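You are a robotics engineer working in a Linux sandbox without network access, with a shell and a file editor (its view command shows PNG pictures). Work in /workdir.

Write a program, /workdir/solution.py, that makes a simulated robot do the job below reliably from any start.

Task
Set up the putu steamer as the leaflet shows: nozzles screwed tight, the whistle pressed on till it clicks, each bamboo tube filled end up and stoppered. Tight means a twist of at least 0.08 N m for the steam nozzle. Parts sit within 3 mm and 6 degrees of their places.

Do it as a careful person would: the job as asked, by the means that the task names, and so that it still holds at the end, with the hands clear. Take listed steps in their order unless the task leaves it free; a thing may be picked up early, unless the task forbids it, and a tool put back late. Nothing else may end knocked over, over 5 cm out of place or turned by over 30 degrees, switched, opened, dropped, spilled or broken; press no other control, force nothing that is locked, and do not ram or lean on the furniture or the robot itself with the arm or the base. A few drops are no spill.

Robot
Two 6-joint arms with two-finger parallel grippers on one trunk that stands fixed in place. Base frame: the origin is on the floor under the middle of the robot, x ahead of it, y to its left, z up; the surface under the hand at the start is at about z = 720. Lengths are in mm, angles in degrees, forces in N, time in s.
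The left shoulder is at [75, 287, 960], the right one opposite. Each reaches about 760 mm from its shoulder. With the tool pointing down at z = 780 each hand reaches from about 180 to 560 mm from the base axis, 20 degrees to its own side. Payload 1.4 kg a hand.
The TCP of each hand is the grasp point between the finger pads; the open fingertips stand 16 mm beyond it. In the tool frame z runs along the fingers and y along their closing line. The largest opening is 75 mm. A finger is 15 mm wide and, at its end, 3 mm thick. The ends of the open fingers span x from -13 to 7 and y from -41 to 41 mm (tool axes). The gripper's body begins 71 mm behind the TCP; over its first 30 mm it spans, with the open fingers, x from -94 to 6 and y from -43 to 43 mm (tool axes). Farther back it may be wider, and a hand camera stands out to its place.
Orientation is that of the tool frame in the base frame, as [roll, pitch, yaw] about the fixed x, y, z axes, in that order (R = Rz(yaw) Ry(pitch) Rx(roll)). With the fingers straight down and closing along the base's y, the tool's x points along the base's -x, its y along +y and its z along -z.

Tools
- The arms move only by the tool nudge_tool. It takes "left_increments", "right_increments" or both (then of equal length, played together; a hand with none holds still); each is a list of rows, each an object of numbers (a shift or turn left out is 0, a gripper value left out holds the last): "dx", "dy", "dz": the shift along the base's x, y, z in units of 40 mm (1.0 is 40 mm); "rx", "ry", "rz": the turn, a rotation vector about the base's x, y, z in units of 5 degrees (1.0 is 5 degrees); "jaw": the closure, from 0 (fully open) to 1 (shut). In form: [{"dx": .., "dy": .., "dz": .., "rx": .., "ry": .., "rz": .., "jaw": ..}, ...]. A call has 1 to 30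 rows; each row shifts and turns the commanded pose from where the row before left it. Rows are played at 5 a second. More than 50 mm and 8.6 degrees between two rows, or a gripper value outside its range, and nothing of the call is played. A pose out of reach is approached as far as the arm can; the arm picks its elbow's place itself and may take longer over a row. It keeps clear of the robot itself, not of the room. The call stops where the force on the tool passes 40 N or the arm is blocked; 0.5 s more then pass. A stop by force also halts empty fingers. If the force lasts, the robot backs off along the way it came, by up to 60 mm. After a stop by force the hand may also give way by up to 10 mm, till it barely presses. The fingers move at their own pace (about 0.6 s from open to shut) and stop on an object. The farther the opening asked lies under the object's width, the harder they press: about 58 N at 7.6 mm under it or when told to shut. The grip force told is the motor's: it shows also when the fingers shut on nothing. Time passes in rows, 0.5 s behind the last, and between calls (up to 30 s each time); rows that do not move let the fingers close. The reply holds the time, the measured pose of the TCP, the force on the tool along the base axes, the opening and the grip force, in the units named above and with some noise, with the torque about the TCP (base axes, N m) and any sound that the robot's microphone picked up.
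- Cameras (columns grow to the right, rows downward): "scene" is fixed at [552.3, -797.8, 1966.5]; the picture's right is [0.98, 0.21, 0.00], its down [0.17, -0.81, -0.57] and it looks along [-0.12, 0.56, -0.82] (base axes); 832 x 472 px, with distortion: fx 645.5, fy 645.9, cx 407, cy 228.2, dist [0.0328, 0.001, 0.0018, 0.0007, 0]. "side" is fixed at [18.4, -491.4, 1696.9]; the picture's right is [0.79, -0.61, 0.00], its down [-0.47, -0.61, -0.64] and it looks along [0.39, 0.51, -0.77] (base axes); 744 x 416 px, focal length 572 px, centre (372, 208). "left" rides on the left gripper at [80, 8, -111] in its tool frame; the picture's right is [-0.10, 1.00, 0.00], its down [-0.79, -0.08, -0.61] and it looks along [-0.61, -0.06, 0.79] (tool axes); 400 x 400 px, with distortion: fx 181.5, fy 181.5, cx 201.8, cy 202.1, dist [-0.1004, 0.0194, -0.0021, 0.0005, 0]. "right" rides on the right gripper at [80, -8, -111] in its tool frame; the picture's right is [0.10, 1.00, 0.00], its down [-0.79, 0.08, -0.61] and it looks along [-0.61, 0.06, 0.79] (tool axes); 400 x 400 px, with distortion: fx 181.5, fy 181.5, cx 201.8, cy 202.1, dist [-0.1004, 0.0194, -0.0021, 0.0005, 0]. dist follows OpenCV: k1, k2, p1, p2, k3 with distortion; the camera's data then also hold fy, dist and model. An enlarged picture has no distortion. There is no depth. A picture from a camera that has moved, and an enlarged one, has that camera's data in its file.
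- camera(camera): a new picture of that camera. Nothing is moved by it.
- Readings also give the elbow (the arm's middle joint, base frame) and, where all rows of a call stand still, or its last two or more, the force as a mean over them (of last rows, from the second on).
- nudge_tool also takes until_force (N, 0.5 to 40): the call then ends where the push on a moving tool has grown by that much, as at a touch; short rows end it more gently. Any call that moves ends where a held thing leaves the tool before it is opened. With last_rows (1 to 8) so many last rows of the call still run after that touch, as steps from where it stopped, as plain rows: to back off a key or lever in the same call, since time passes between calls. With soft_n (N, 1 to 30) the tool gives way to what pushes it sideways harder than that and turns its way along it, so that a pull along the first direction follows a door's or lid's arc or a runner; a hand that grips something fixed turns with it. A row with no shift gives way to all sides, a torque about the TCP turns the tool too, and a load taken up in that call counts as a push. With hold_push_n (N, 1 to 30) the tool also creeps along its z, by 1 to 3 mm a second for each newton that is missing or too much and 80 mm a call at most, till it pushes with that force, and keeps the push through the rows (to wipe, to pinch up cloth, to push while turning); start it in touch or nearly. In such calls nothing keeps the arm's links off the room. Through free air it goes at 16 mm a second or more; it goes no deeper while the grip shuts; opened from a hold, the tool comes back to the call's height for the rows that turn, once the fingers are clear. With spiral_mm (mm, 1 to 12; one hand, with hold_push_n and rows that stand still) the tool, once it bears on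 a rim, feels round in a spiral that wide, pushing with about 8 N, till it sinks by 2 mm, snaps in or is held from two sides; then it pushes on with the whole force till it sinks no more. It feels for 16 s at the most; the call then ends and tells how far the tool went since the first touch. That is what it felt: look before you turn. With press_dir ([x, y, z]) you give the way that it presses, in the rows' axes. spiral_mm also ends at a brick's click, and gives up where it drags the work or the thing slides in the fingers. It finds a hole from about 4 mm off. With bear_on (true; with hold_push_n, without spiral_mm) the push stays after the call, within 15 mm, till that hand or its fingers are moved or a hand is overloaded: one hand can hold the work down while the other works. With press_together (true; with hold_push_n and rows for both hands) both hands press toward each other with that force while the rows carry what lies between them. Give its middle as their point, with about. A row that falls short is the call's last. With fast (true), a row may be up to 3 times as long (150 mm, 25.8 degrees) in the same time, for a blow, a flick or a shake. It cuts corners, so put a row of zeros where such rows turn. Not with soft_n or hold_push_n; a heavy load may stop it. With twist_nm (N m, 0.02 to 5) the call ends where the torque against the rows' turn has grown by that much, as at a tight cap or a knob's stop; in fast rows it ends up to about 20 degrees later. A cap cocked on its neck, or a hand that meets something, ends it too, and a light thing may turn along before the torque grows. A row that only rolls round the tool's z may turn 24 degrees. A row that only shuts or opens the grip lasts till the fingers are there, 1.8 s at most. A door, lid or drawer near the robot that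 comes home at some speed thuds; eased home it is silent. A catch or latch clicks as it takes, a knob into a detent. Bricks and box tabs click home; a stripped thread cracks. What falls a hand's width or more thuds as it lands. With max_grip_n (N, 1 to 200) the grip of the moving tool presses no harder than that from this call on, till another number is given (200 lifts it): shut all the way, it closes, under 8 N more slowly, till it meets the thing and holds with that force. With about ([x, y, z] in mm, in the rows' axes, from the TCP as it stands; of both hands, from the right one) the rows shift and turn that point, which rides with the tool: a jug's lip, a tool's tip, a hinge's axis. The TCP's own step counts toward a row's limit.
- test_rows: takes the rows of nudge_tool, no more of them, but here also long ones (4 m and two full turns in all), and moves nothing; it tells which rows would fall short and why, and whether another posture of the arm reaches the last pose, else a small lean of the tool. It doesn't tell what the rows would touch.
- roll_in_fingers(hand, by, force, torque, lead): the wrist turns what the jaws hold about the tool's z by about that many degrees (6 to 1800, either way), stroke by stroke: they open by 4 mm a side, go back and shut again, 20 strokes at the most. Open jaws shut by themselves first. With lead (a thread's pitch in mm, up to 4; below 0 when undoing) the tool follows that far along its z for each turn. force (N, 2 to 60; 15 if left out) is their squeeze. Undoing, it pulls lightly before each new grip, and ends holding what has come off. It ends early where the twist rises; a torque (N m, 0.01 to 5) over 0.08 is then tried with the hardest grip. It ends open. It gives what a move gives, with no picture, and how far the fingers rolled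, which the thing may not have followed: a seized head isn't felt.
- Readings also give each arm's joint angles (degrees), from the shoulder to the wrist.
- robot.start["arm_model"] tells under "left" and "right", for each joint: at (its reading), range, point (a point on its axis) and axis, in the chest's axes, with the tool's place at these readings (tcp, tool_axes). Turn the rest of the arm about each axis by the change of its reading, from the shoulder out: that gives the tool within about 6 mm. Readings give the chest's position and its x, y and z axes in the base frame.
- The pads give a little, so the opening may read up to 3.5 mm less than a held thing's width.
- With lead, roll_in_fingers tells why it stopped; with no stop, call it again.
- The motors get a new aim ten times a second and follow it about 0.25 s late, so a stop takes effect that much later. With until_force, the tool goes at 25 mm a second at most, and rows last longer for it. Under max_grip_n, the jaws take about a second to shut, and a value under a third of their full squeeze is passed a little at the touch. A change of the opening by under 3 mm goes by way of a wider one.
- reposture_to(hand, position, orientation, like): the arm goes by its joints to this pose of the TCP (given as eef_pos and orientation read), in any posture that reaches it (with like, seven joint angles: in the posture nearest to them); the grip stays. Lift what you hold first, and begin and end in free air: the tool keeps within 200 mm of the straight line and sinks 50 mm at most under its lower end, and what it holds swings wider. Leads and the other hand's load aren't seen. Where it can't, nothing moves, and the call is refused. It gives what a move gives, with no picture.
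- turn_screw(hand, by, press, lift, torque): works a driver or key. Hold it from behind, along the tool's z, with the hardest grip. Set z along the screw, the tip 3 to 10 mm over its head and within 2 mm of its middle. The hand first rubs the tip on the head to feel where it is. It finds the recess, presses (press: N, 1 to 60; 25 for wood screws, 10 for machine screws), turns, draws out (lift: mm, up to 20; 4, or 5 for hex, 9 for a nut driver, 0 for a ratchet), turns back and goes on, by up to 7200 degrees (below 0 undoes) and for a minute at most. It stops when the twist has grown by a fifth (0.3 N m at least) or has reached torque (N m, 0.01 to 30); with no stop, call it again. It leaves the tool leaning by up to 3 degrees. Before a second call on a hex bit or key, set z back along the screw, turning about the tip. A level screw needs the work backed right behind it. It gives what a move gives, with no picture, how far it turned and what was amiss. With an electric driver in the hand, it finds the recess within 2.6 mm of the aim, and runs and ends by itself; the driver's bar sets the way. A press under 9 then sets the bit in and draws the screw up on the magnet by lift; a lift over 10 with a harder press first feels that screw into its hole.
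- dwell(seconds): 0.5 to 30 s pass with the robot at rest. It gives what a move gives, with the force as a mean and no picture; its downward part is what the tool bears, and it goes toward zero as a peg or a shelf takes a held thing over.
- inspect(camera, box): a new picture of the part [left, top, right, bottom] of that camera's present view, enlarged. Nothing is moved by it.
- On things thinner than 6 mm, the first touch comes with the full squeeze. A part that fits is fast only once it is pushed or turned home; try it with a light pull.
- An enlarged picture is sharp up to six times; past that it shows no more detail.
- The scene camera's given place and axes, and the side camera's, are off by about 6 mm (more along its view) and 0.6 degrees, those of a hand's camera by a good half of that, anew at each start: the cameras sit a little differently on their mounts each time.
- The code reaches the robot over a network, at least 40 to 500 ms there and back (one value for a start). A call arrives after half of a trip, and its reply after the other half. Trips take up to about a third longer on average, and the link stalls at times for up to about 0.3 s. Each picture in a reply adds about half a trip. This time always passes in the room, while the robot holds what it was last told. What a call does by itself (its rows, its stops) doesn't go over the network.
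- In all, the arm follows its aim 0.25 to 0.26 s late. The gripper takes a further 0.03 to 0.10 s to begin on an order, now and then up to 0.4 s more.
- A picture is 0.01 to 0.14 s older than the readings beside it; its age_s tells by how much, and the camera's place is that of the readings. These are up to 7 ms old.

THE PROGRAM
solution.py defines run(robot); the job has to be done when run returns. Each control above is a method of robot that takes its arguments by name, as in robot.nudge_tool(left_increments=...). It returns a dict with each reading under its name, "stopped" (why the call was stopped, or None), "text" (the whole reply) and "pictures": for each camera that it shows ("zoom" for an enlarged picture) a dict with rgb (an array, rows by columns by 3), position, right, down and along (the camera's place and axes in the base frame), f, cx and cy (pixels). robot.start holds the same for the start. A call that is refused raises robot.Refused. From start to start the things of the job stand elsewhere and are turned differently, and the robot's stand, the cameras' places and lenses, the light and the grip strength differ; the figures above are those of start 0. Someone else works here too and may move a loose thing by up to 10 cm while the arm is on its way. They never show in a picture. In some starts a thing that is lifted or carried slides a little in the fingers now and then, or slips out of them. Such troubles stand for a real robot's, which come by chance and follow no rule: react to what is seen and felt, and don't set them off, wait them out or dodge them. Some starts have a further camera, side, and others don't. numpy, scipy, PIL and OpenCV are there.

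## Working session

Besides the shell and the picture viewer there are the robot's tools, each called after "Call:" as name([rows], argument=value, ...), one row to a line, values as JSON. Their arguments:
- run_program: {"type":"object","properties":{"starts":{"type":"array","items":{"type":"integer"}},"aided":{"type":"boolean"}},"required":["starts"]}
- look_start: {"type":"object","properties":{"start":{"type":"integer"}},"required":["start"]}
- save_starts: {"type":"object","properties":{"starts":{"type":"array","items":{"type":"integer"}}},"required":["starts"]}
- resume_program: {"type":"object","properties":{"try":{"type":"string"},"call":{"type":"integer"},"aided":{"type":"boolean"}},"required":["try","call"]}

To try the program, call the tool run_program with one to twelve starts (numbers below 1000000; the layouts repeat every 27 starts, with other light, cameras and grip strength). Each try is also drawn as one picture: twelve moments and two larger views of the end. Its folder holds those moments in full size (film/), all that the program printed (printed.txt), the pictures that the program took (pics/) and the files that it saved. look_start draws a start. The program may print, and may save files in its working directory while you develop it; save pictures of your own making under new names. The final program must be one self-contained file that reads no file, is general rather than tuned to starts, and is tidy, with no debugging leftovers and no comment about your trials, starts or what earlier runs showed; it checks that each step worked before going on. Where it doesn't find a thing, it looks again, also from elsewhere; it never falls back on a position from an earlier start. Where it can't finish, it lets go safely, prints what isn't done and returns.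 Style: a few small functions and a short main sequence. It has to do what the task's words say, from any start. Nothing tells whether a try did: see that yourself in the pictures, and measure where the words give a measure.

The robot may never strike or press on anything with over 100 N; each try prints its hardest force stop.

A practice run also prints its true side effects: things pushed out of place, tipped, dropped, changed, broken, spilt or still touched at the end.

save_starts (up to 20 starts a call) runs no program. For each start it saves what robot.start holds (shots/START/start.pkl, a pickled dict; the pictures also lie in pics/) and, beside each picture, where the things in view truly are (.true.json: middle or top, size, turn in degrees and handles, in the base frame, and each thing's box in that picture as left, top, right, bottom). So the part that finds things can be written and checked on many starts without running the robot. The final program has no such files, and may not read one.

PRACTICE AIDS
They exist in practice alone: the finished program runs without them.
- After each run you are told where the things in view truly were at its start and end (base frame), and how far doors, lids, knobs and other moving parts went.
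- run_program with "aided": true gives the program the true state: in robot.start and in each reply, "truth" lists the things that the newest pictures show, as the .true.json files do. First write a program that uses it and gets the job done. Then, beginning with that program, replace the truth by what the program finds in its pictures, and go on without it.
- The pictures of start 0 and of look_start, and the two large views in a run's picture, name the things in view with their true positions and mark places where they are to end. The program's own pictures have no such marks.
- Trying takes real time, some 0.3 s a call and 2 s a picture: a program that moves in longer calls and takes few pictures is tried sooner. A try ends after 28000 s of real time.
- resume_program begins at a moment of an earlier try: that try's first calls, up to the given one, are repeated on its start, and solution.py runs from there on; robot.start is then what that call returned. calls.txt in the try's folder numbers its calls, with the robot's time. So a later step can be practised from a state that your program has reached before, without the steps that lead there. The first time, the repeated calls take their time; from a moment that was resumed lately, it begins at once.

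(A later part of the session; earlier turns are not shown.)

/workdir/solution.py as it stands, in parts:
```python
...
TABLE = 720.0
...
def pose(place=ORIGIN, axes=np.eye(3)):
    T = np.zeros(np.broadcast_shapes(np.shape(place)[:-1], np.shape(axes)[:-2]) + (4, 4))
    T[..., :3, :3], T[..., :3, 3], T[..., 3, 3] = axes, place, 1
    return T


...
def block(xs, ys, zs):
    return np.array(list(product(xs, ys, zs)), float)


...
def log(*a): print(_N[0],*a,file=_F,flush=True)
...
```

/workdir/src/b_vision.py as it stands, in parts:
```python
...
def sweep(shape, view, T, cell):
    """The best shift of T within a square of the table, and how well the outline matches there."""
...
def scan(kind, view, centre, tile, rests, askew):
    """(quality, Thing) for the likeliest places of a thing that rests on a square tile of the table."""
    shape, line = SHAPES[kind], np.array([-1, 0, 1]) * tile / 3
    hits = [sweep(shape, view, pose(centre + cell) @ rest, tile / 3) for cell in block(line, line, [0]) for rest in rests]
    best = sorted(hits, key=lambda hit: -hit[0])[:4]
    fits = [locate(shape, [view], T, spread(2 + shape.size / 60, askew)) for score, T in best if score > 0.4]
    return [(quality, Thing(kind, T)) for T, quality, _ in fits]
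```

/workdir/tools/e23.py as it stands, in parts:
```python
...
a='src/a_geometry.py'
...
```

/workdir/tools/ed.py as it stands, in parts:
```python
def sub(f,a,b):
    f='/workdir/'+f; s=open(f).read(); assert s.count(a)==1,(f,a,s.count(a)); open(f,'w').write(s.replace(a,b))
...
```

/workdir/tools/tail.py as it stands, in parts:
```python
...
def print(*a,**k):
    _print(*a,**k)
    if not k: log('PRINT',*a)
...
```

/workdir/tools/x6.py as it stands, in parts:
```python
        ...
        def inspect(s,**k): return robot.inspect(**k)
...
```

```bash
cd /workdir; cat src/f_survey.py src/g_steps.py src/h_main.py; cat tools/tail.py
```

```text
# ---------------------------------------------------------------- finding things

COUNTS = {"boiler": 1, "leaflet": 1, "tray": 2, "lid": 1, "nozzle": 3, "whistle": 1, "tube": 3, "stopper": 3}
TOPPLED = {"nozzle": (90, 121), "whistle": (86, 180), "tube": (90, 180), "stopper": (124, 45, 180)}


def resting(kind, tilts, yaws=(0,)):
    """The poses of a thing that rests on the origin, tilted and turned by these angles."""
    shape = SHAPES[kind]
    turns = [turn("yz", angles) for angles in product(tilts, yaws)
             if kind not in TOPPLED or angles[0] % 180 or not angles[1]]
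    return [pose(-np.r_[(R @ shape.middle)[:2], min(shape.corners @ R[2])], R) for R in turns]


def rests(kind, fallen):
    """Groups of poses in which a thing is looked for on a spot."""
    if kind in TOPPLED:
        return [resting(kind, [tip], range(0, 360, 15)) for tip in (0, *TOPPLED[kind]) if fallen or tip % 180 == 0]
    limit, step, heights = {"boiler": (42, 6, (-25, 0, 25)), "leaflet": (30, 3, [0]), "tray": (40, 4, [0]),
                            "lid": (180, 6, (4, 76) if fallen else [4])}[kind]
    return [[raised(T, height) for T in resting(kind, [0], range(-limit, limit, step)) for height in heights]]


def apart(thing, others):
    return all(norm(t.middle - thing.middle) > t.shape.size / 2.1 if t.kind == thing.kind
               else t.shape.distance(apply(inv(t.T), [thing.middle])) > 1 or thing.kind == "tray"
               for t in others if t is not thing)


def sightings(bench, arm, kinds, fallen):
    """(quality, Thing) for what one hand's camera sees of these kinds, each looked at closely."""
    size = max(SHAPES[kind].size for kind in kinds)
    tile, guesses, seen = 200 if size < 100 else 380, [], []
    askew = (5, 5, 5) if "lid" in kinds else (2, 2, 4)
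    centres = (block(range(200, 800, tile), range(-100, 501, tile), [TABLE]) + (tile / 2, tile / 2, 1)) * (1, arm.side, 1)
    if fallen and len(bench.steamer) > 1:
        centres = np.vstack([centres, apply(bench.landmark.T, [(0, 60, 0), (0, -60, 0)])])
    for centre in centres:
        view = arm.look(centre + (0, 0, SHAPES[kinds[0]].middle[2]), 1.3 * tile + size)
        view.blockers = bench.blockers(arm)
        for kind in kinds:
            for group in rests(kind, fallen):
                guesses += scan(kind, view, centre, tile, group, askew)
    for quality, thing in sorted(guesses, key=lambda guess: -guess[0]):
        rivals = [t for _, t in seen if t.kind == thing.kind and tilt(inv(t.T) @ thing.T) < 20]
        if quality > 0.4 and len(seen) < 4 + 6 * (len(kinds) - 1 + fallen) and apart(thing, bench.things + rivals):
            view, thing.T, quality, _ = bench.measure(arm, thing, spread((8, 8, 5), askew))
            if thing.kind in MARKS and not view.tinted(thing):
                quality -= 0.08 if thing.kind == "tube" else 0.5
            seen.append((quality * view.shows(thing.shape, thing.T), thing))
    return seen


def search(bench, kinds, lookouts, fallen=False):
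    """Looks from one place after another until all things of these kinds are known."""
    def missing():
        return [kind for kind in kinds if sum(t.kind == kind for t in bench.things) < COUNTS[kind]]

    for lookout in lookouts:
        if not missing():
            break
        for arm in bench.arms:
            bench.park(arm, lookout)
        seen = [found for arm in bench.arms for found in sightings(bench, arm, missing(), fallen)]
        for quality, thing in sorted(seen, key=lambda found: -found[0]):
            needed = 0.85 if thing.kind == "leaflet" else 0.62 if tilt(thing.T) < 20 else 0.7
            if quality > needed and thing.kind in missing() and apart(thing, bench.things):
                bench.things.append(thing)


def review(bench, kind):
    """Looks over the loose parts and searches for those that have gone, most thoroughly for this kind."""
    for part in bench.loose():
        before = part.T
        bench.recheck(bench.nearer(part), part)
        if norm(offset(before, part.T)) < 10:
            part.T = before
    for part in bench.loose():
        if not apart(part, [t for t in bench.things if t.kind == part.kind]):
            bench.things.remove(part)
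    search(bench, ["lid"], LOOKOUTS[:3])
    search(bench, TOPPLED, LOOKOUTS)
    search(bench, [kind], LOOKOUTS, fallen=True)


def size_up(bench, arm):
    """Measures the steamer from several sides, which also teaches the arm its errors."""
    calibration = bench.calibration
    for inward, slope in ((25, 55), (65, 45), (-15, 50), (25, 30)):
        try:
            bench.examine(arm, bench.landmark, inward, slope)
        except Setback:
            bench.park(arm)
            bench.sight(arm, bench.landmark, MOVED)
    bench.park(arm)
    bench.recheck(arm, bench.landmark)
    bench.place(bench.landmark, pose(calibration.state[:3], turn("z", calibration.state[3])))


def get_bearings(bench):
    """Finds the boiler, and the trays and the leaflet that the hands have to keep clear of."""
    for arm in bench.arms:
        bench.park(arm)
        bench.find_fingers(arm)
    search(bench, ["boiler"], LOOKOUTS)
    if bench.things[-1].kind != "boiler":
        raise Setback("the boiler is not to be seen")
    bench.landmark = bench.things[-1]
    bench.attach(bench.landmark)
    for arm in bench.arms:
        size_up(bench, arm)
    search(bench, ["tray"], LOOKOUTS[:3])
    search(bench, ["leaflet"], LOOKOUTS[1:])


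# ---------------------------------------------------------------- steps

PITCH = 1.3


def steer(arm, goal, tolerance):
    """Moves until a fresh measurement of the goal agrees with where the tool is."""
    for _ in range(7):
        T, point = goal(), arm.hold[:3, 3] if arm.load else PAD
        miss = offset(arm.T, T, point)
        miss[3:] *= norm(miss[3:]) > 1.5 * tolerance
        if norm(miss * (1, 1, 0.5, 1, 1, 1)) < tolerance:
            return
        arm.settle(nudged(arm.T, miss, point))
        tolerance *= 1.1


def grasp(bench, leg):
    arm, part, handling = leg.arm, leg.part, HANDLING[leg.part.kind]

    def goal():
        bench.sight(arm, part)
        return backed(part.levelled @ leg.grip, distance)

    part.T = leg.source
    bench.park(bench.other(arm))
    arm.jaws(handling.width + 18)
    bench.travel(arm, backed(part.T @ leg.grip, handling.hover + 15))
    bench.sight(arm, part, STALE)
    for neighbour in bench.loose():
        if 0 < norm(neighbour.middle - part.middle) < 120:
            bench.recheck(arm, neighbour)
    for distance, tolerance in ((handling.hover, 3), (6, 2), (0, 0.8)):
        if comfort(arm, (part.T @ leg.grip)[None], part.kind, bench.obstacles(arm, part)) < -0.3:
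            raise Setback(f"there is no room to take the {part.kind} this way")
        steer(arm, goal, tolerance)
    arm.jaws(0, handling.force)
    if abs(arm.width - handling.width + 1) > 4:
        raise Setback(f"the fingers did not close on the {part.kind}")
    arm.load, arm.hold, arm.heard = part, inv(arm.T) @ part.T, ""


def lift(bench, arm):
    """Lifts the held part, but puts it back if it is caught on a tray's rim and takes the tray along."""
    part = arm.load
    on_rim = any(tray.shape.distance(apply(inv(tray.T), [part.T[:3, 3]])) < 7 for tray in bench.loose("tray"))
    arm.glide(raised(arm.T, 25), 6)
    if on_rim and part.kind != "lid" and arm.weight > 3:
        arm.touch_down(25)
        let_go(arm)
        raise Impasse(f"a {part.kind} is jammed on the rim of a tray")
    bench.sight(arm, part, LOOSE)


def is_on(part, target, above):
    """Whether a part stands upright at a pose, or at most so far above it."""
    miss = offset(target, part.T)
    return norm(miss[:2]) < (4 if part.kind == "lid" else 3) and miss[2] < above and not tipped(part)


def tipped(part):
    return tilt(part.T) > (1.4 if part.kind == "lid" else 5)


def filled_end_up(view, tube):
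    """Whether a standing tube shows its filling, or else has its ring toward the bottom."""
    upended = nudged(tube.T, np.r_[ORIGIN, 180, 0, 0], tube.shape.middle)
    right, wrong = (locate(tube.shape, [view], T, LOOSE)[1] for T in (tube.T, upended))
    return view.tinted(tube) or right > wrong


def put_on(bench, arm, host, seat):
    """Slides the held part onto its host, where its pose is to be seat."""
    part, handling = arm.load, HANDLING[arm.load.kind]
    above = handling.entry + 3.5

    def goal(height=0):
        view = bench.sight(arm, part, LOOSE)
        if part.kind != "lid":
            bench.sight(arm, host, views=[view])
        return raised(Thing(part.kind, host.T @ seat).levelled, height) @ inv(arm.hold)

    bench.travel(arm, raised(host.T @ seat, 45) @ inv(arm.hold))
    if part.kind != "lid":
        bench.sight(arm, host, STALE)
    arm.glide(goal(35), 5, until_force=15)
    aims = [farther * flat(np.cross(arm.T[:3, 1], (0, 0, 1))) + aside * flat(arm.T[:3, 1])
            for farther, aside in handling.aims]
    for i in range(len(aims)):
        steer(arm, lambda: pose(aims[i]) @ goal(above), 0.6)
        arm.touch_down(above - handling.slips_to)
        height = -offset(arm.T, goal(), arm.hold[:3, 3])[2]
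        if part.kind == "lid" and tipped(part):
            aims.insert(i + 1, aims[i] + 1.8 * flat(part.T[:3, 2]))    # toward the side that has dropped in
        elif height < (handling.slips_to + handling.entry) / 2:
            return
        log('MISSED',part.kind,offset(host.T @ seat,part.T),aims[i])
        arm.glide(raised(arm.T, above - height), 3)
    raise Setback(f"the {part.kind} does not slide on")


def set_down(bench, arm, target):
    bench.travel(arm, raised(target, 45) @ inv(arm.hold))
    arm.settle(raised(target, 12) @ inv(arm.hold))
    arm.touch_down(14)
    let_go(arm)


def let_go(arm):
    part, arm.load = arm.load, None
    arm.jaws(HANDLING[part.kind].width + 18)
    arm.glide(backed(arm.T, HANDLING[part.kind].hover), 6)


def swing(arm, axis, angle, drop=0.0, **options):
    """Takes the tool round an upright axis, counter-clockwise as seen from above."""
    step, point = np.array([0, 0, -drop, 0, 0, angle]), apply(inv(arm.T), axis)
    shares = np.linspace(0, 1, int(abs(angle) / 6) + 2)[1:]
    return arm.follow(arm.joints_for(np.array([nudged(arm.T, step * share, point) for share in shares])), **options)


def free_arc(bench, arm, nozzle, grip):
    """The first and last heading between which the hand can go round a nozzle from where it is."""
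    headings = bearing(arm.T[:3, 1]) - 90 + np.arange(-150, 151, 5)
    poses = np.array([pose(nozzle.T[:3, 3], turn("z", heading)) for heading in headings]) @ grip
    free = comfort(arm, poses, "nozzle", bench.obstacles(arm, nozzle)) > 0.3
    free &= abs(arm.joints_for(poses)[:, 5]) < 65
    arcs = label(free | (abs(headings - headings[30]) < 11))[0]
    return headings[free & (arcs == arcs[30])][[-1, 0]]


def screw_tight(bench, arm, grip):
    """Turns the held nozzle down its stud, stroke by stroke, until it resists from the start of one."""
    nozzle, arm.load = arm.load, None
    first, last = free_arc(bench, arm, nozzle, grip)

    def heading():
        return (bearing(arm.T[:3, 1]) - 90 - last + 90) % 360 - 90 + last

    def goal():
        bench.sight(arm, nozzle)
        return pose(nozzle.levelled[:3, 3], turn("z", first)) @ grip

    resisted = False
    for _ in range(int(2000 / (first - last)) + 3):
        start = heading()
        stopped = swing(arm, nozzle.middle, last - start, (start - last) / 360 * PITCH, twist_nm=0.16)
        log('STROKE',round(start),round(heading()),bool(stopped),nozzle.T[2,3].round(1))
        if stopped and start - heading() < 25 and resisted:
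            arm.load, arm.hold = nozzle, inv(arm.T) @ nozzle.T
            return
        resisted = stopped
        arm.jaws(42)
        swing(arm, nozzle.middle, first - heading())
        steer(arm, goal, 1.5)
        arm.jaws(0, HANDLING["nozzle"].force)
    raise Setback("the nozzle does not come tight")


def press_home(arm):
    """Presses the held whistle down, harder each time, until it is heard to snap on."""
    for force in (10, 20, 30):
        if "snap" in arm.heard or "click" in arm.heard:
            return
        arm.press(force)


# ---------------------------------------------------------------- the job

def stopovers(bench, part):
    """Poses on the bare table in front of the boiler in which a part can be put down."""
    spots = apply(bench.steamer[0].T, block((-170, -130, -220), (0, -70, 70), [0]))
    free = [spot for spot in spots if all(norm(t.middle - spot) > 65 for t in bench.loose() if t is not part)]
    return [pose(spot) @ T for T in resting(part.kind, (0, TOPPLED[part.kind][0]), range(0, 360, 45))
            for spot in free[:3]]


def plan(bench, kind, target):
    """The best carry of a loose part to the target, or else to a stopover from which there is one."""
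    parts, sweep = bench.loose(kind), 11 if kind == "nozzle" else 1
    parts = [part for part in parts if norm(offset(part.T, target)[:2]) < 25] or parts
    if not parts:
        raise Impasse(f"no loose {kind} is to be seen")
    best = max((best_leg(bench.arms, part, target, bench.things, sweep) for part in parts),
               key=lambda leg: leg.merit * (1 + leg.source[1, 3] / 2000))
    merit = best.merit
    for part in parts if kind != "lid" else []:
        others = [t for t in bench.things if t is not part]
        for stopover in stopovers(bench, part):
            if merit < 0.3 and (first := best_leg(bench.arms, part, stopover, others)).merit > max(merit, 0):
                both = 0.7 * min(first.merit, best_leg(bench.arms, Thing(kind, stopover), target, others, sweep).merit)
                merit, best = (both, first) if both > merit else (merit, best)
    return best


def mount(bench, host, leg):
    """Takes a part, puts it on its host, fastens it, lets go and looks at the result."""
    arm, part, seat = leg.arm, leg.part, inv(host.T) @ leg.target
    grasp(bench, leg)
    if part.kind not in ("nozzle", "whistle") or not is_on(part, host.T @ seat, 7):
        lift(bench, arm)
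        put_on(bench, arm, host, seat)
    if part.kind == "nozzle":
        screw_tight(bench, arm, leg.grip)
    elif part.kind == "whistle":
        press_home(arm)
    let_go(arm)
    bench.calibration.loosen(3, 3, 0.1, 1)
    if part.kind == "lid":
        bench.examine(arm, host, 25, 30)
    else:
        bench.sight(arm, host, STALE)
    view = bench.sight(arm, part, LOOSE)
    if part.kind == "tube" and not filled_end_up(view, part):
        bench.things.remove(part)
        raise Setback("the tube's filled end is not up")
    log('AFTER',part.kind,offset(host.T @ seat,part.T),(arm.T@arm.mount)[:3,2])
    if not is_on(part, host.T @ seat, 2.5):
        raise Setback(f"the {part.kind} does not sit in its place")


def recover(bench, leg):
    """Frees the hand after a setback: a held part is left on its place or put back where it was."""
    arm, part = leg.arm, leg.part
    if arm.load and arm.width < 6:
        arm.load = None
        part.T = min(leg.source, leg.target, key=lambda T: norm(offset(part.T, T)[:2]))
    if not arm.load:
        part.tried += ((leg.source @ leg.grip)[:3, 1],)
    if arm.load and not is_on(part, leg.target, 7):
        set_down(bench, arm, leg.source)
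    else:
        arm.load = part
        let_go(arm)
    bench.calibration.loosen()
    size_up(bench, arm)


def stand_clear(bench):
    """Takes both hands away, lowering first what they may still hold."""
    for arm in bench.arms:
        with suppress(Setback):
            if arm.load and arm.width > 6:
                arm.touch_down(arm.load.T[2, 3] - TABLE)
        with suppress(Setback):
            if arm.load:
                let_go(arm)
            bench.park(arm)


def install(bench, kind, host, place):
    """Gets a part of this kind to a place on its host, unless one is there, trying again after setbacks."""
    for part in bench.steamer:
        if part.kind == kind and norm(offset(part.T, host.T @ pose(place))[:3]) < 20:
            return part
    for _ in range(7):
        stand_clear(bench)
        review(bench, kind)
        target = host.T @ pose(place)
        leg = plan(bench, kind, target)
        try:
            if leg.merit <= 0:
                print(f"The {kind} seems out of reach; looking closer.")
                bench.examine(bench.nearer(leg.part), leg.part, 0, 45)
            elif norm(offset(leg.target, target)[:3]) > 1:
                grasp(bench, leg)
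                lift(bench, leg.arm)
                set_down(bench, leg.arm, leg.target)
            else:
                mount(bench, host, leg)
                bench.attach(leg.part)
                return leg.part
        except Setback as setback:
            print(f"Trying again: {setback}.")
            with suppress(Setback):
                recover(bench, leg)
    raise Impasse(f"a {kind} could not be put on")


def assemble(bench):
    """The leaflet's steps in their order."""
    lid = install(bench, "lid", bench.steamer[0], LID_SEAT)
    for stud in STUDS:
        install(bench, "nozzle", lid, stud)
    install(bench, "whistle", lid, PIPE)
    tubes = [install(bench, "tube", lid, stud) for stud in STUDS]
    for tube in tubes:
        install(bench, "stopper", tube, STOPPER_SEAT)


def look_over(bench):
    """Looks at the whole steamer; a part that has come off counts as loose again."""
    stand_clear(bench)
    arm = bench.nearer(bench.landmark)
    bench.examine(arm, bench.landmark, 10, 30)
    for part in [part for part in bench.steamer if part.kind in ("tube", "stopper")]:
        _, T, quality, _ = bench.measure(arm, part, LOOSE)
        log('FINAL',part.kind,round(quality,2),offset(part.T,T))
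        if quality < 0.4 or tilt(T) > 6:
            bench.steamer.remove(part)


def left_to_do(bench):
    return [kind for kind in HANDLING for _ in range(COUNTS[kind] - sum(t.kind == kind for t in bench.steamer))]


def run(robot):
    bench = Bench(robot)
    try:
        get_bearings(bench)
        for _ in range(3):
            if left_to_do(bench):
                assemble(bench)
                look_over(bench)
    except (Setback, Impasse) as reason:
        print(f"Stopping: {reason}.")
    stand_clear(bench)
    print("Not put on: " + ", ".join(left_to_do(bench)) if left_to_do(bench) else "The steamer is set up.")

# ---- dev hooks
import pickle, time, traceback, os, sys
sys.path.insert(0,'/workdir/tools')
from dbg import draw
np.set_printoptions(precision=1,suppress=True,linewidth=190)
_F=None; _N=[0]; _FITS=[]; _TRUTH=[]; _MV=[]
def log(*a): print(_N[0],*a,file=_F,flush=True)
class Spy:
    def __init__(s,r): s.r=r; s.start=r.start; s.Refused=r.Refused
    def __getattr__(s,name):
        def call(**k):
            r=getattr(s.r,name)(**k); _N[0]+=1
            if 'truth' in r and name in('inspect','camera'): _TRUTH[:]=r['truth']
            if name=='nudge_tool':
                h='left' if 'left_increments' in k else 'right'; rows=k[h+'_increments']
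                _MV.append((_N[0],h,k,{a:b for a,b in r.items() if a not in('pictures','truth')}))
                d=np.array([[x.get(a,0) for a in('dx','dy','dz','rx','ry','rz')] for x in rows]).sum(0)*np.repeat((40,5),3)
                extra={a[-24:]:(b[11:70] if a=='stopped' else b) for a,b in r.items() if b is not None and not a.startswith(('left_','right_','chest','stopped in')) and 'joints allow' not in a and a not in('text','clock','pictures','truth')}
                log(f"  mv {h[0]} n{len(rows)} {d} {' '.join(f'{a[:5]}={b}' for a,b in k.items() if 'incr' not in a and a!='press_dir')} -> {np.array(r[h+'_eef_pos'])} F{np.array(r.get(h+'_mean force',r[h+'_contact_force']))} M{list(map(float,r[h+'_wrist_torque']))} w{r[h+'_width']} g{r[h+'_gripper_force']} t{r['clock']:.0f}",extra or '')
            return r
        return call
_locate=locate
def locate(shape,views,expected,S):
    T,q,c=_locate(shape,views,expected,S)
    if sys._getframe(1).f_code.co_name not in('scan','<listcomp>'):
        kind=([k for k,v in SHAPES.items() if v is shape]+['fingers'])[0]; v=views[0]
        tr=[t for t in _TRUTH if t['name'].endswith(kind) and norm(np.array(t['centre'])-apply(T,shape.middle))<30]
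        log(f" see {kind} q{q:.2f} at{T[:3,3]} tilt{tilt(T):.1f} d{offset(expected,T,shape.middle)} sd{np.sqrt(np.diag(c))[:3]}",*[(t['centre'],t['yaw'],t['tilt']) for t in tr])
        os.makedirs('fit',exist_ok=True); cv2.imwrite(f'fit/{_N[0]:04d}_{kind}.jpg',draw(v,[(shape,T)],1,f'{_N[0]} {kind} {q:.2f}',gamma=.8))
        _FITS.append((_N[0],kind,dict(rgb=v.rgb,f=v.f,cx=v.centre[0]+.5,cy=v.centre[1]+.5),v.T,[(([k for k,x in SHAPES.items() if x is s]+[round(2*abs(s.corners[0,1]))])[0],B) for s,B in v.blockers],expected,S,T,q,tr))
    return T,q,c
_learn=Calibration.learn
def _l(s,arm,*a):
    _learn(s,arm,*a); log(f'   learn {s.count[arm]}',s.state[:4],s.state[4:].reshape(2,-1)[arm.side<0 and 1 or 0])
Calibration.learn=_l
_plan=plan
def plan(bench,kind,target):
    leg=_plan(bench,kind,target); log(f'PLAN {kind} {leg.arm.name} lean {180-tilt(leg.grip):.0f} merit {leg.merit:.2f}',leg.source[:3,3],leg.target[:3,3]); return leg
_print=print
def print(*a,**k):
    _print(*a,**k)
    if not k: log('PRINT',*a)
TR=[]
_s=sightings
def sightings(bench,arm,*a):
    seen=_s(bench,arm,*a)
    def err(t): return min([norm(t.middle-o.middle) for o in TR if o.kind==t.kind],default=-1)
    log('SEEN',arm.name[0],*[f"{t.kind[:2]}{q:.2f}({err(t):.0f})" if err(t)<(60 if t.kind=='boiler' else 20) else f"[{t.kind[:2]}{q:.2f}]" for q,t in seen if q>.45]); return seen
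def true_things(tr):
    out={}
    for t in tr:
        k=t['name'].split()[-1]; T=pose([*t['centre'][:2],t['foot_top_z'][0]+(10.5 if k=='lid' else 0)],turn('z',t['yaw']+90))
        if k=='leaflet': T=T@pose((-96,0,0))
        if k in SHAPES: out[(k,tuple(t['centre']))]=Thing(k,T)
    return list(out.values())
_run=globals().get('run')
def run(robot):
    global _F
    _F=open('log.txt','w'); TR[:]=true_things(robot.start.get('truth',[]))
    try: globals().get('experiment',_run)(Spy(robot))
    except Exception: log(traceback.format_exc())
    finally: pickle.dump(({a:b for a,b in robot.start.items() if a!='pictures'},_MV),open('moves.pkl','wb')); pickle.dump(_FITS,open('fits.pkl','wb')); log('END cpu',time.process_time())
```

```bash
cd /workdir; ls runs/022_start14; for s in 14 15 16 17 18 19; do echo == $s; cat runs/022_start$s/printed.txt | tail -8; done; grep -E "see (boiler|lid) " runs/022_start14/log.txt | awk 'NR%4==1' | cut -c1-110 | head -40
```

```text
calls.txt
film
film.png
fit
fits.pkl
log.txt
moves.pkl
pics
printed.txt
solution.py
== 14
The steamer is set up.
== 15
The steamer is set up.
== 16
Trying again: the nozzle is not where it was.
The steamer is set up.
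== 17
The steamer is set up.
== 18
The steamer is set up.
== 19
The steamer is set up.
15  see boiler q0.80 at[522.  260.  723.1] tilt1.2 d[-1.3  1.6  2.6  0.3 -1.1  0.5] sd[0.6 0.2 0.7]
23  see boiler q0.53 at[ 582.7 -442.9  747.7] tilt2.8 d[ 2.1 -1.4 -0.5  0.2 -2.8 -0.8] sd[1.5 0.9 1.4]
28  see boiler q0.88 at[515.1 247.2 722.1] tilt1.6 d[ -6.9 -11.8  -1.   -1.1  -1.2  -0.3] sd[0.2 0.2 0.5]
36  see boiler q0.91 at[460.5 274.9 720.2] tilt0.3 d[ 0.4  3.9 -0.4  0.3 -0.1  0.1] sd[0.4 0.3 0.6]
44  see boiler q0.89 at[460.1 269.4 721.2] tilt0.1 d[ 1.4 -0.3  1.2  0.1  0.  -0.1] sd[0.2 0.3 0.4]
89  see lid q0.57 at[ 681.8 -514.2  736.8] tilt0.4 d[-4.1  1.   2.9 -0.3  0.2  0.7] sd[1.4 0.5 1.1]
156  see lid q0.94 at[469.7 621.  737.5] tilt0.6 d[ 0.1 -0.   0.1  0.6  0.2 -0. ] sd[0.2 0.2 0.4]
162  see lid q0.90 at[470.1 620.2 737.4] tilt0.5 d[-0.1 -0.1 -0.   0.5  0.2  0. ] sd[0.2 0.2 0.5]
172  see lid q0.87 at[459.5 270.6 841.2] tilt0.4 d[-0.5 -0.5 -0.1 -0.1  0.3  0.1] sd[0.3 0.2 0.6]
181  see lid q0.82 at[460.2 271.  803.1] tilt0.3 d[ 1.   2.1  0.2 -0.2  0.3  0.3] sd[0.6 0.2 0.3]
220  see lid q0.84 at[460.6 270.8 803.5] tilt0.2 d[ 0.4  1.2  0.  -0.2  0.1  0.1] sd[0.3 0.1 0.2]
338  see lid q0.71 at[458.7 270.  803.4] tilt0.4 d[-0.1 -0.2  0.  -0.1  0.4 -0. ] sd[0.2 0.2 0.2]
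350  see lid q0.72 at[458.6 270.  803. ] tilt0.6 d[ 0.2  0.5 -0.3 -0.1  0.6  0.1] sd[0.2 0.1 0.1]
475  see lid q0.66 at[457.5 268.8 803. ] tilt0.2 d[-0.4 -1.9 -1.  -0.1  0.2  0.4] sd[0.5 0.5 0.6]
486  see lid q0.70 at[456.9 269.8 803.5] tilt0.3 d[-0.2  0.9  0.1  0.1  0.3  0.1] sd[0.4 0.3 0.3]
577  see lid q0.77 at[457.9 270.4 804. ] tilt0.2 d[ 0.8  0.4  0.7 -0.2 -0.1 -0.5] sd[0.5 0.3 0.6]
615  see lid q0.81 at[457.1 273.2 803.3] tilt0.3 d[-2.   1.4  0.4 -0.1  0.3  0.3] sd[0.2 0.2 0.2]
627  see lid q0.79 at[457.  273.1 803.3] tilt0.4 d[-0.3  0.2 -1.1 -0.2  0.4  0. ] sd[0.2 0.2 0.2]
640  see lid q0.80 at[458.4 272.5 803.6] tilt0.3 d[ 0.3 -0.8 -1.1 -0.1  0.3 -0. ] sd[0.2 0.2 0.2]
681  see lid q0.91 at[462.9 273.7 803.2] tilt0.2 d[ 1.8 -1.9 -0.9  0.2  0.1  0.3] sd[0.4 0.4 0.5]
692  see lid q0.74 at[463.2 274.9 803. ] tilt0.4 d[0.  1.9 0.1 0.  0.4 0.2] sd[0.3 0.3 0.3]
733  see lid q0.69 at[463.1 274.9 803.4] tilt0.0 d[-0.   0.5 -0.3 -0.   0.   0.3] sd[0.3 0.5 0.5]
744  see lid q0.72 at[462.8 274.3 803.1] tilt0.4 d[ 0.3  1.4 -0.1 -0.1  0.3  0.1] sd[0.3 0.2 0.2]
779  see lid q0.86 at[461.9 274.9 802.9] tilt0.3 d[ 0.   0.7 -0.6 -0.2  0.3  0.1] sd[0.5 0.2 0.4]
791  see lid q0.78 at[462.9 273.5 802.7] tilt0.4 d[ 0.9  0.1 -0.3 -0.4  0.1  0.2] sd[0.4 0.2 0.2]
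```

```bash
cd /workdir; sed -n 1,60p runs/022_start14/log.txt | awk '$1>=24 && $1<=40' | cut -c1-190
```

```text
24  see boiler q0.52 at[ 708.2 -230.7  698.4] tilt2.7 d[-2.6 -0.9  1.8 -0.3  2.6  3.3] sd[3.1 1.9 2.8]
25  see boiler q0.47 at[ 588.6 -215.   748.8] tilt1.4 d[-1.8 -6.7  1.8 -1.3 -0.5 -2.2] sd[1.8 1.1 1.7]
26  see boiler q0.41 at[ 280.2 -239.4  743.7] tilt1.2 d[ 0.9  0.4 -1.8  1.2  0.3  0.3] sd[0.6 0.6 1.3]
26 SEEN r
27   mv l n12 [ 160.7  -61.6 -115.6   -0.2   -0.   -25.2]  -> [480.8 269.9 885.3] F[-2.5  0.2 -0.4] M[-0.01, -0.01, 0.04] w2.6 g0.0 t37 
28  see boiler q0.88 at[515.1 247.2 722.1] tilt1.6 d[ -6.9 -11.8  -1.   -1.1  -1.2  -0.3] sd[0.2 0.2 0.5]
28    learn 1 [512.  250.7 720.    9.5] [-0.   0.   0.   1.1  0.9 -0.1 -0.  -0.   0.2 -0.  -0.  -0.  -0.   0.   0. ]
29   mv l n11 [ -3.3  32.5 -10.1  -8.8  -8.6 -40. ]  -> [477.8 302.1 873.3] F[ 1.8  0.1 -0.2] M[0.01, 0.0, 0.06] w2.6 g0.0 t40 
30  see boiler q0.82 at[472.5 265.2 689. ] tilt1.9 d[-38.3  14.  -30.9   0.8   1.7   0.3] sd[0.4 0.3 0.5]
30    learn 1 [512.  250.7 720.    9.5] [-0.   0.   0.   1.1  0.9 -0.1 -0.  -0.   0.2 -0.  -0.  -0.  -0.   0.   0. ]
31   mv l n16 [-51.9 -60.2 -24.4   6.7   4.2  79.8]  -> [425.1 242.  849.8] F[ 1.9 -0.1 -0.3] M[-0.02, 0.03, -0.03] w2.6 g0.0 t44 
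32  see boiler q0.89 at[461.4 271.8 720.4] tilt1.2 d[-12.6   6.3  31.4   1.2  -0.4   0.6] sd[0.2 0.3 0.3]
32    learn 2 [459.8 269.3 720.   10.3] [ 0.   0.1  0.1  1.   0.2  0.2 -0.  -0.   0.1 -0.  -0.  -0.  -0.1  0.3 -0. ]
33   mv l n12 [-49.2  57.6   7.1  -1.3 -22.5 -38.3]  -> [375.1 299.  856.7] F[ 1.4  0.3 -0.1] M[-0.01, 0.03, 0.02] w2.6 g0.1 t48 
34  see boiler q0.84 at[458.3 271.6 720.8] tilt0.8 d[-1.9  2.3  0.8 -0.7  0.3 -0.4] sd[0.3 0.2 0.4]
34    learn 3 [460.6 269.9 720.    8.4] [-0.  -0.2  0.1  1.2 -0.  -1.5 -0.  -0.   0.3 -0.6  0.4  0.5  0.   0.3  0. ]
35   mv l n11 [-55.6  31.3 144.9   4.4  25.3  25.4]  -> [ 322.8  330.8 1001.7] F[ 0.1 -0.4 -0.9] M[-0.02, -0.01, -0.03] w2.6 g0.0 t51 
36  see boiler q0.91 at[460.5 274.9 720.2] tilt0.3 d[ 0.4  3.9 -0.4  0.3 -0.1  0.1] sd[0.4 0.3 0.6]
36    learn 4 [459.9 270.  720.    7.9] [-0.  -0.1  0.2  1.2 -0.3 -2.1 -0.  -0.   0.2 -0.3  0.5  0.2  0.1  0.2  0. ]
37   mv r n23 [ 71.9 440.  -50.6   8.7 -12.2  69.6]  -> [390.4 105.2 950.4] F[-2.4 -2.5 -1.1] M[0.0, 0.0, -0.02] w2.4 g0.1 t57 
38  see boiler q0.91 at[458.4 250.2 710.7] tilt3.0 d[  0.3 -18.8  -9.3  -1.5   2.6  -3. ] sd[0.2 0.4 0.6]
38    learn 1 [459.4 268.8 720.1   7.6] [ 0.   0.  -0.1 -2.2  0.5  2.9  0.3  0.8 -1.8  0.  -0.   0.3 -0.  -0.  -0. ]
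39   mv r n7 [ -0.6  21.2 -67.5   7.8  -1.9  -7.1]  -> [389.7 129.9 880.6] F[2.1 2.1 0. ] M[-0.01, 0.03, 0.01] w2.4 g0.1 t60 
40  see boiler q0.87 at[457.9 271.3 721.2] tilt0.3 d[-1.5  3.1  0.8 -0.1 -0.2 -0. ] sd[0.3 0.4 0.4]
40    learn 2 [459.  269.3 720.1   7.6] [-0.  -0.   0.  -2.2  0.7  2.9  0.7  0.4 -2.3 -0.1 -0.2  0.2 -0.  -0.1 -0. ]
```

View /workdir/runs/022_start14/film.png

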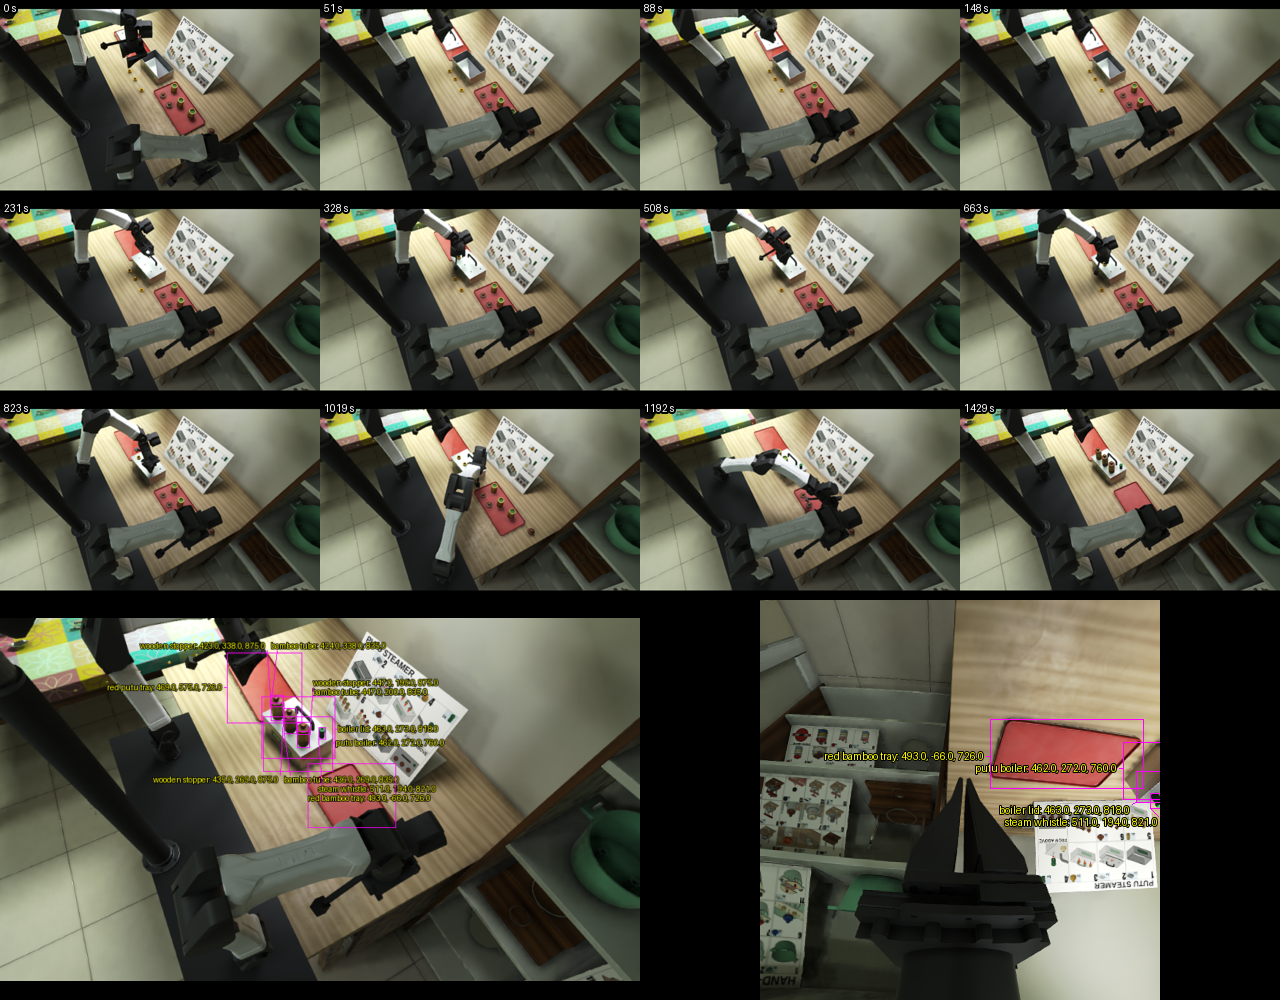

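```bash
cd /workdir; cp -r src dev/src_before_clean; sed -i "/^ *log('/d" src/*.py; cd tools; python3 - <<'E'
from ed import *
import inspect
print(inspect.getsource(sub))
E
cd ..; cat src/*.py > /tmp/clean.py; awk 'length>120{print FILENAME": "FNR": "length}' src/*.py; python3 - <<'E'
import ast,collections
t=ast.parse(open('/tmp/clean.py').read())
loads=collections.Counter(); defs=set()
for n in ast.walk(t):
    if isinstance(n,ast.Name):
        if isinstance(n.ctx,ast.Load): loads[n.id]+=1
        else: defs.add(n.id)
    elif isinstance(n,ast.Attribute):
        if isinstance(n.ctx,ast.Load): loads[n.attr]+=1
        else: defs.add(n.attr)
    elif isinstance(n,(ast.FunctionDef,ast.ClassDef)): defs.add(n.name)
    elif isinstance(n,ast.alias): defs.add(n.asname or n.name)
    elif isinstance(n,ast.arg): defs.add(n.arg)
print('unused',[d for d in defs if not loads[d]])
import builtins
names={n.id for n in ast.walk(t) if isinstance(n,ast.Name)}
print('undefined',[n for n in names if n not in defs and not hasattr(builtins,n)])
for f in ast.walk(t):
    if isinstance(f,ast.FunctionDef):
        used={n.id for n in ast.walk(f) if isinstance(n,ast.Name) and isinstance(n.ctx,ast.Load)}
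        st={n.id for n in ast.walk(f) if isinstance(n,ast.Name) and isinstance(n.ctx,ast.Store)}|{a.arg for a in f.args.args}
        u=[s for s in st-used if s not in('_','self')]
        if u: print(f.name,u)
E
cat tools/smoke.py; cat tools/rep.sh; cat tools/x6.py
```

```text
def sub(f,a,b):
    f='/workdir/'+f; s=open(f).read(); assert s.count(a)==1,(f,a,s.count(a)); open(f,'w').write(s.replace(a,b))

src/b_vision.py: 169: 122
src/f_survey.py: 35: 122
unused ['__init__', '_', 'run']
undefined ['setback', 'refusal', 'reason']
import sys,os,pickle,numpy as np
sys.path.insert(0,'/workdir'); import solution as S
class Mock:
    class Refused(Exception): pass
    def __init__(s,n):
        s.start=pickle.load(open(f'/workdir/shots/{n}/start.pkl','rb')); s.start['truth']=pickle.load(open('/workdir/v/layouts.pkl','rb'))[n]
        s.r={k:v for k,v in s.start.items() if k not in('pictures','truth','arm_model')}; s.w=11
    def nudge_tool(s,**k):
        for h in('left','right'):
            rows=k.get(h+'_increments',[]); assert len(rows)<=30
            T=S.pose(s.r[h+'_eef_pos'],S.turn('xyz',s.r[h+'_orientation']))
            for x in rows[:1 if 'twist_nm' in k else len(rows)-12 if k.get('until_force')==5 else 0 if k.get('until_force')in(1,6,8,10) else 99]:
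                d=np.array([x.get(a,0) for a in('dx','dy','dz','rx','ry','rz')])*np.repeat((40,5),3); assert S.norm(d[:3])<50 and S.norm(d[3:])<8.6,d
                T=S.nudged(T,d)
                if 'jaw' in x: s.r[h+'_width']=75*(1-x['jaw']) if x['jaw']<1 else s.w
            s.r[h+'_eef_pos']=T[:3,3].round(1); s.r[h+'_orientation']=S.Rotation.from_matrix(T[:3,:3]).as_euler('xyz',degrees=True).round(1); s.r[h+'_mean force']=[0,0,0]
        return dict(s.r,stopped='x'*30 if 'twist_nm' in k else None)
    def inspect(s,camera,box):
        p=dict(s.start['pictures'][camera])
        if camera in('left','right'):
            rp=lambda r:S.pose(r[camera+'_eef_pos'],S.turn('xyz',r[camera+'_orientation'])); C=rp(s.r)@S.inv(rp(s.start))@S.camera_pose(p)
            p.update(position=C[:3,3],right=C[:3,0],down=C[:3,1],along=C[:3,2])
        return {'pictures':{'zoom':p}}
m=Mock(int(sys.argv[1]) if sys.argv[1:] else 1)
def fake(shape,views,T,Sp):
    for k,h in S.HANDLING.items():
        if S.SHAPES[k] is shape and (k!='lid' or T[2,3]<760): m.w=h.width
    return T,.8,np.eye(6)*.1
S._locate=fake
def sightings(bench,arm,kinds,*a):
    return [(.9,t) for t in S.true_things(m.start['truth']) if t.kind in kinds]
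S.sightings=sightings
os.makedirs('/tmp/smoke',exist_ok=True); os.chdir('/tmp/smoke'); S.run(m)
t=open('log.txt').read(); print(t[t.index('Traceback'):][-700:] if 'Traceback' in t else [l for l in t.splitlines() if 'PRINT' in l or 'END' in l][-4:])
#!/bin/bash
# compact report of the runs matching $1
for d in /workdir/runs/$1*; do L=$d/log.txt; echo "== $(basename $d) missed:$(grep -c MISSED $L) $(grep END $L)"; grep -E "MISSED|Error|Setback:|heard': '[^s]" $L | sed "s/ mv.*'heard/ heard/" | cut -c1-110 | head -${2:-6}; done

def experiment(robot):
    x=[t for t in TR if t.kind=='boiler'][0].T[1,3]
    todo=['nozzle','tube'] if x>50 else ['lid','whistle','stopper']
    class Dropper:
        start=robot.start; Refused=robot.Refused; last={}
        def inspect(s,**k): return robot.inspect(**k)
        def nudge_tool(s,**k):
            h='left' if 'left_increments' in k else 'right'; key=h+'_increments'; rows=k[key]
            f=sys._getframe(1); load=f.f_locals['self'].load
            if load and load.kind in todo and len(k)==1 and len(rows)>9:
                todo.remove(load.kind); robot.nudge_tool(**{key:rows[:len(rows)//3]}); log('DROP',load.kind)
                robot.nudge_tool(**{key:[{'jaw':0.3},{},{}]}); robot.nudge_tool(**{key:[{'jaw':0.3},{},{}]}); robot.nudge_tool(**{key:[{'jaw':1},{},{}]},max_grip_n=200); return robot.nudge_tool(**{key:[{'jaw':1},{},{}]})
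            return robot.nudge_tool(**k)
    global assemble
    def assemble(bench):
        lid = install(bench, "lid", bench.steamer[0], LID_SEAT)
        if 'nozzle' in todo: install(bench,'nozzle',lid,STUDS[1])
        else: install(bench, "whistle", lid, PIPE)
        t=install(bench,'tube',lid,STUDS[1]); install(bench,'stopper',t,STOPPER_SEAT)
    _run(Dropper())
```

```bash
cd /workdir/tools; python3 - <<'E'
from ed import *
sub('src/b_vision.py','''    hits = [sweep(shape, view, pose(centre + cell) @ rest, tile / 3) for cell in block(line, line, [0]) for rest in rests]
''','''    cells = pose(centre + block(line, line, [0]))
    hits = [sweep(shape, view, cell @ rest, tile / 3) for cell, rest in product(cells, rests)]
''')
sub('src/f_survey.py','''    centres = (block(range(200, 800, tile), range(-100, 501, tile), [TABLE]) + (tile / 2, tile / 2, 1)) * (1, arm.side, 1)
''','''    corners = block(range(200, 800, tile), range(-100, 501, tile), [TABLE])
    centres = (corners + (tile / 2, tile / 2, 1)) * (1, arm.side, 1)
''')
sub('src/h_main.py','except (Setback, Impasse) as reason:','except (Setback, Impasse, robot.Refused) as reason:')
E
cd ..; cat > tools/final.sh <<'E'
#!/bin/bash
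cd /workdir; tools/build.sh && cat src/*.py > solution.py && python3 -c "import ast;ast.parse(open('solution.py').read())" && wc -l solution.py && ! grep -n "log(\|open(" solution.py
E
chmod +x tools/final.sh; time tools/final.sh
```

```text
Trying again: the nozzle does not sit in its place.
Trying again: the nozzle does not sit in its place.
Trying again: the nozzle does not sit in its place.
Trying again: the nozzle does not sit in its place.
Trying again: the nozzle does not sit in its place.
Trying again: the nozzle does not sit in its place.
Trying again: the nozzle does not sit in its place.
Stopping: a nozzle could not be put on.
Not put on: nozzle, nozzle, nozzle, whistle, tube, tube, tube, stopper, stopper, stopper
['410 PRINT Trying again: the nozzle does not sit in its place.', '423 PRINT Stopping: a nozzle could not be put on.', '423 PRINT Not put on: nozzle, nozzle, nozzle, whistle, tube, tube, tube, stopper, stopper, stopper', '423 END cpu 11.23043759']
1283 solution.py
real	0m11.675s
user	0m10.702s
sys	0m0.642s
```

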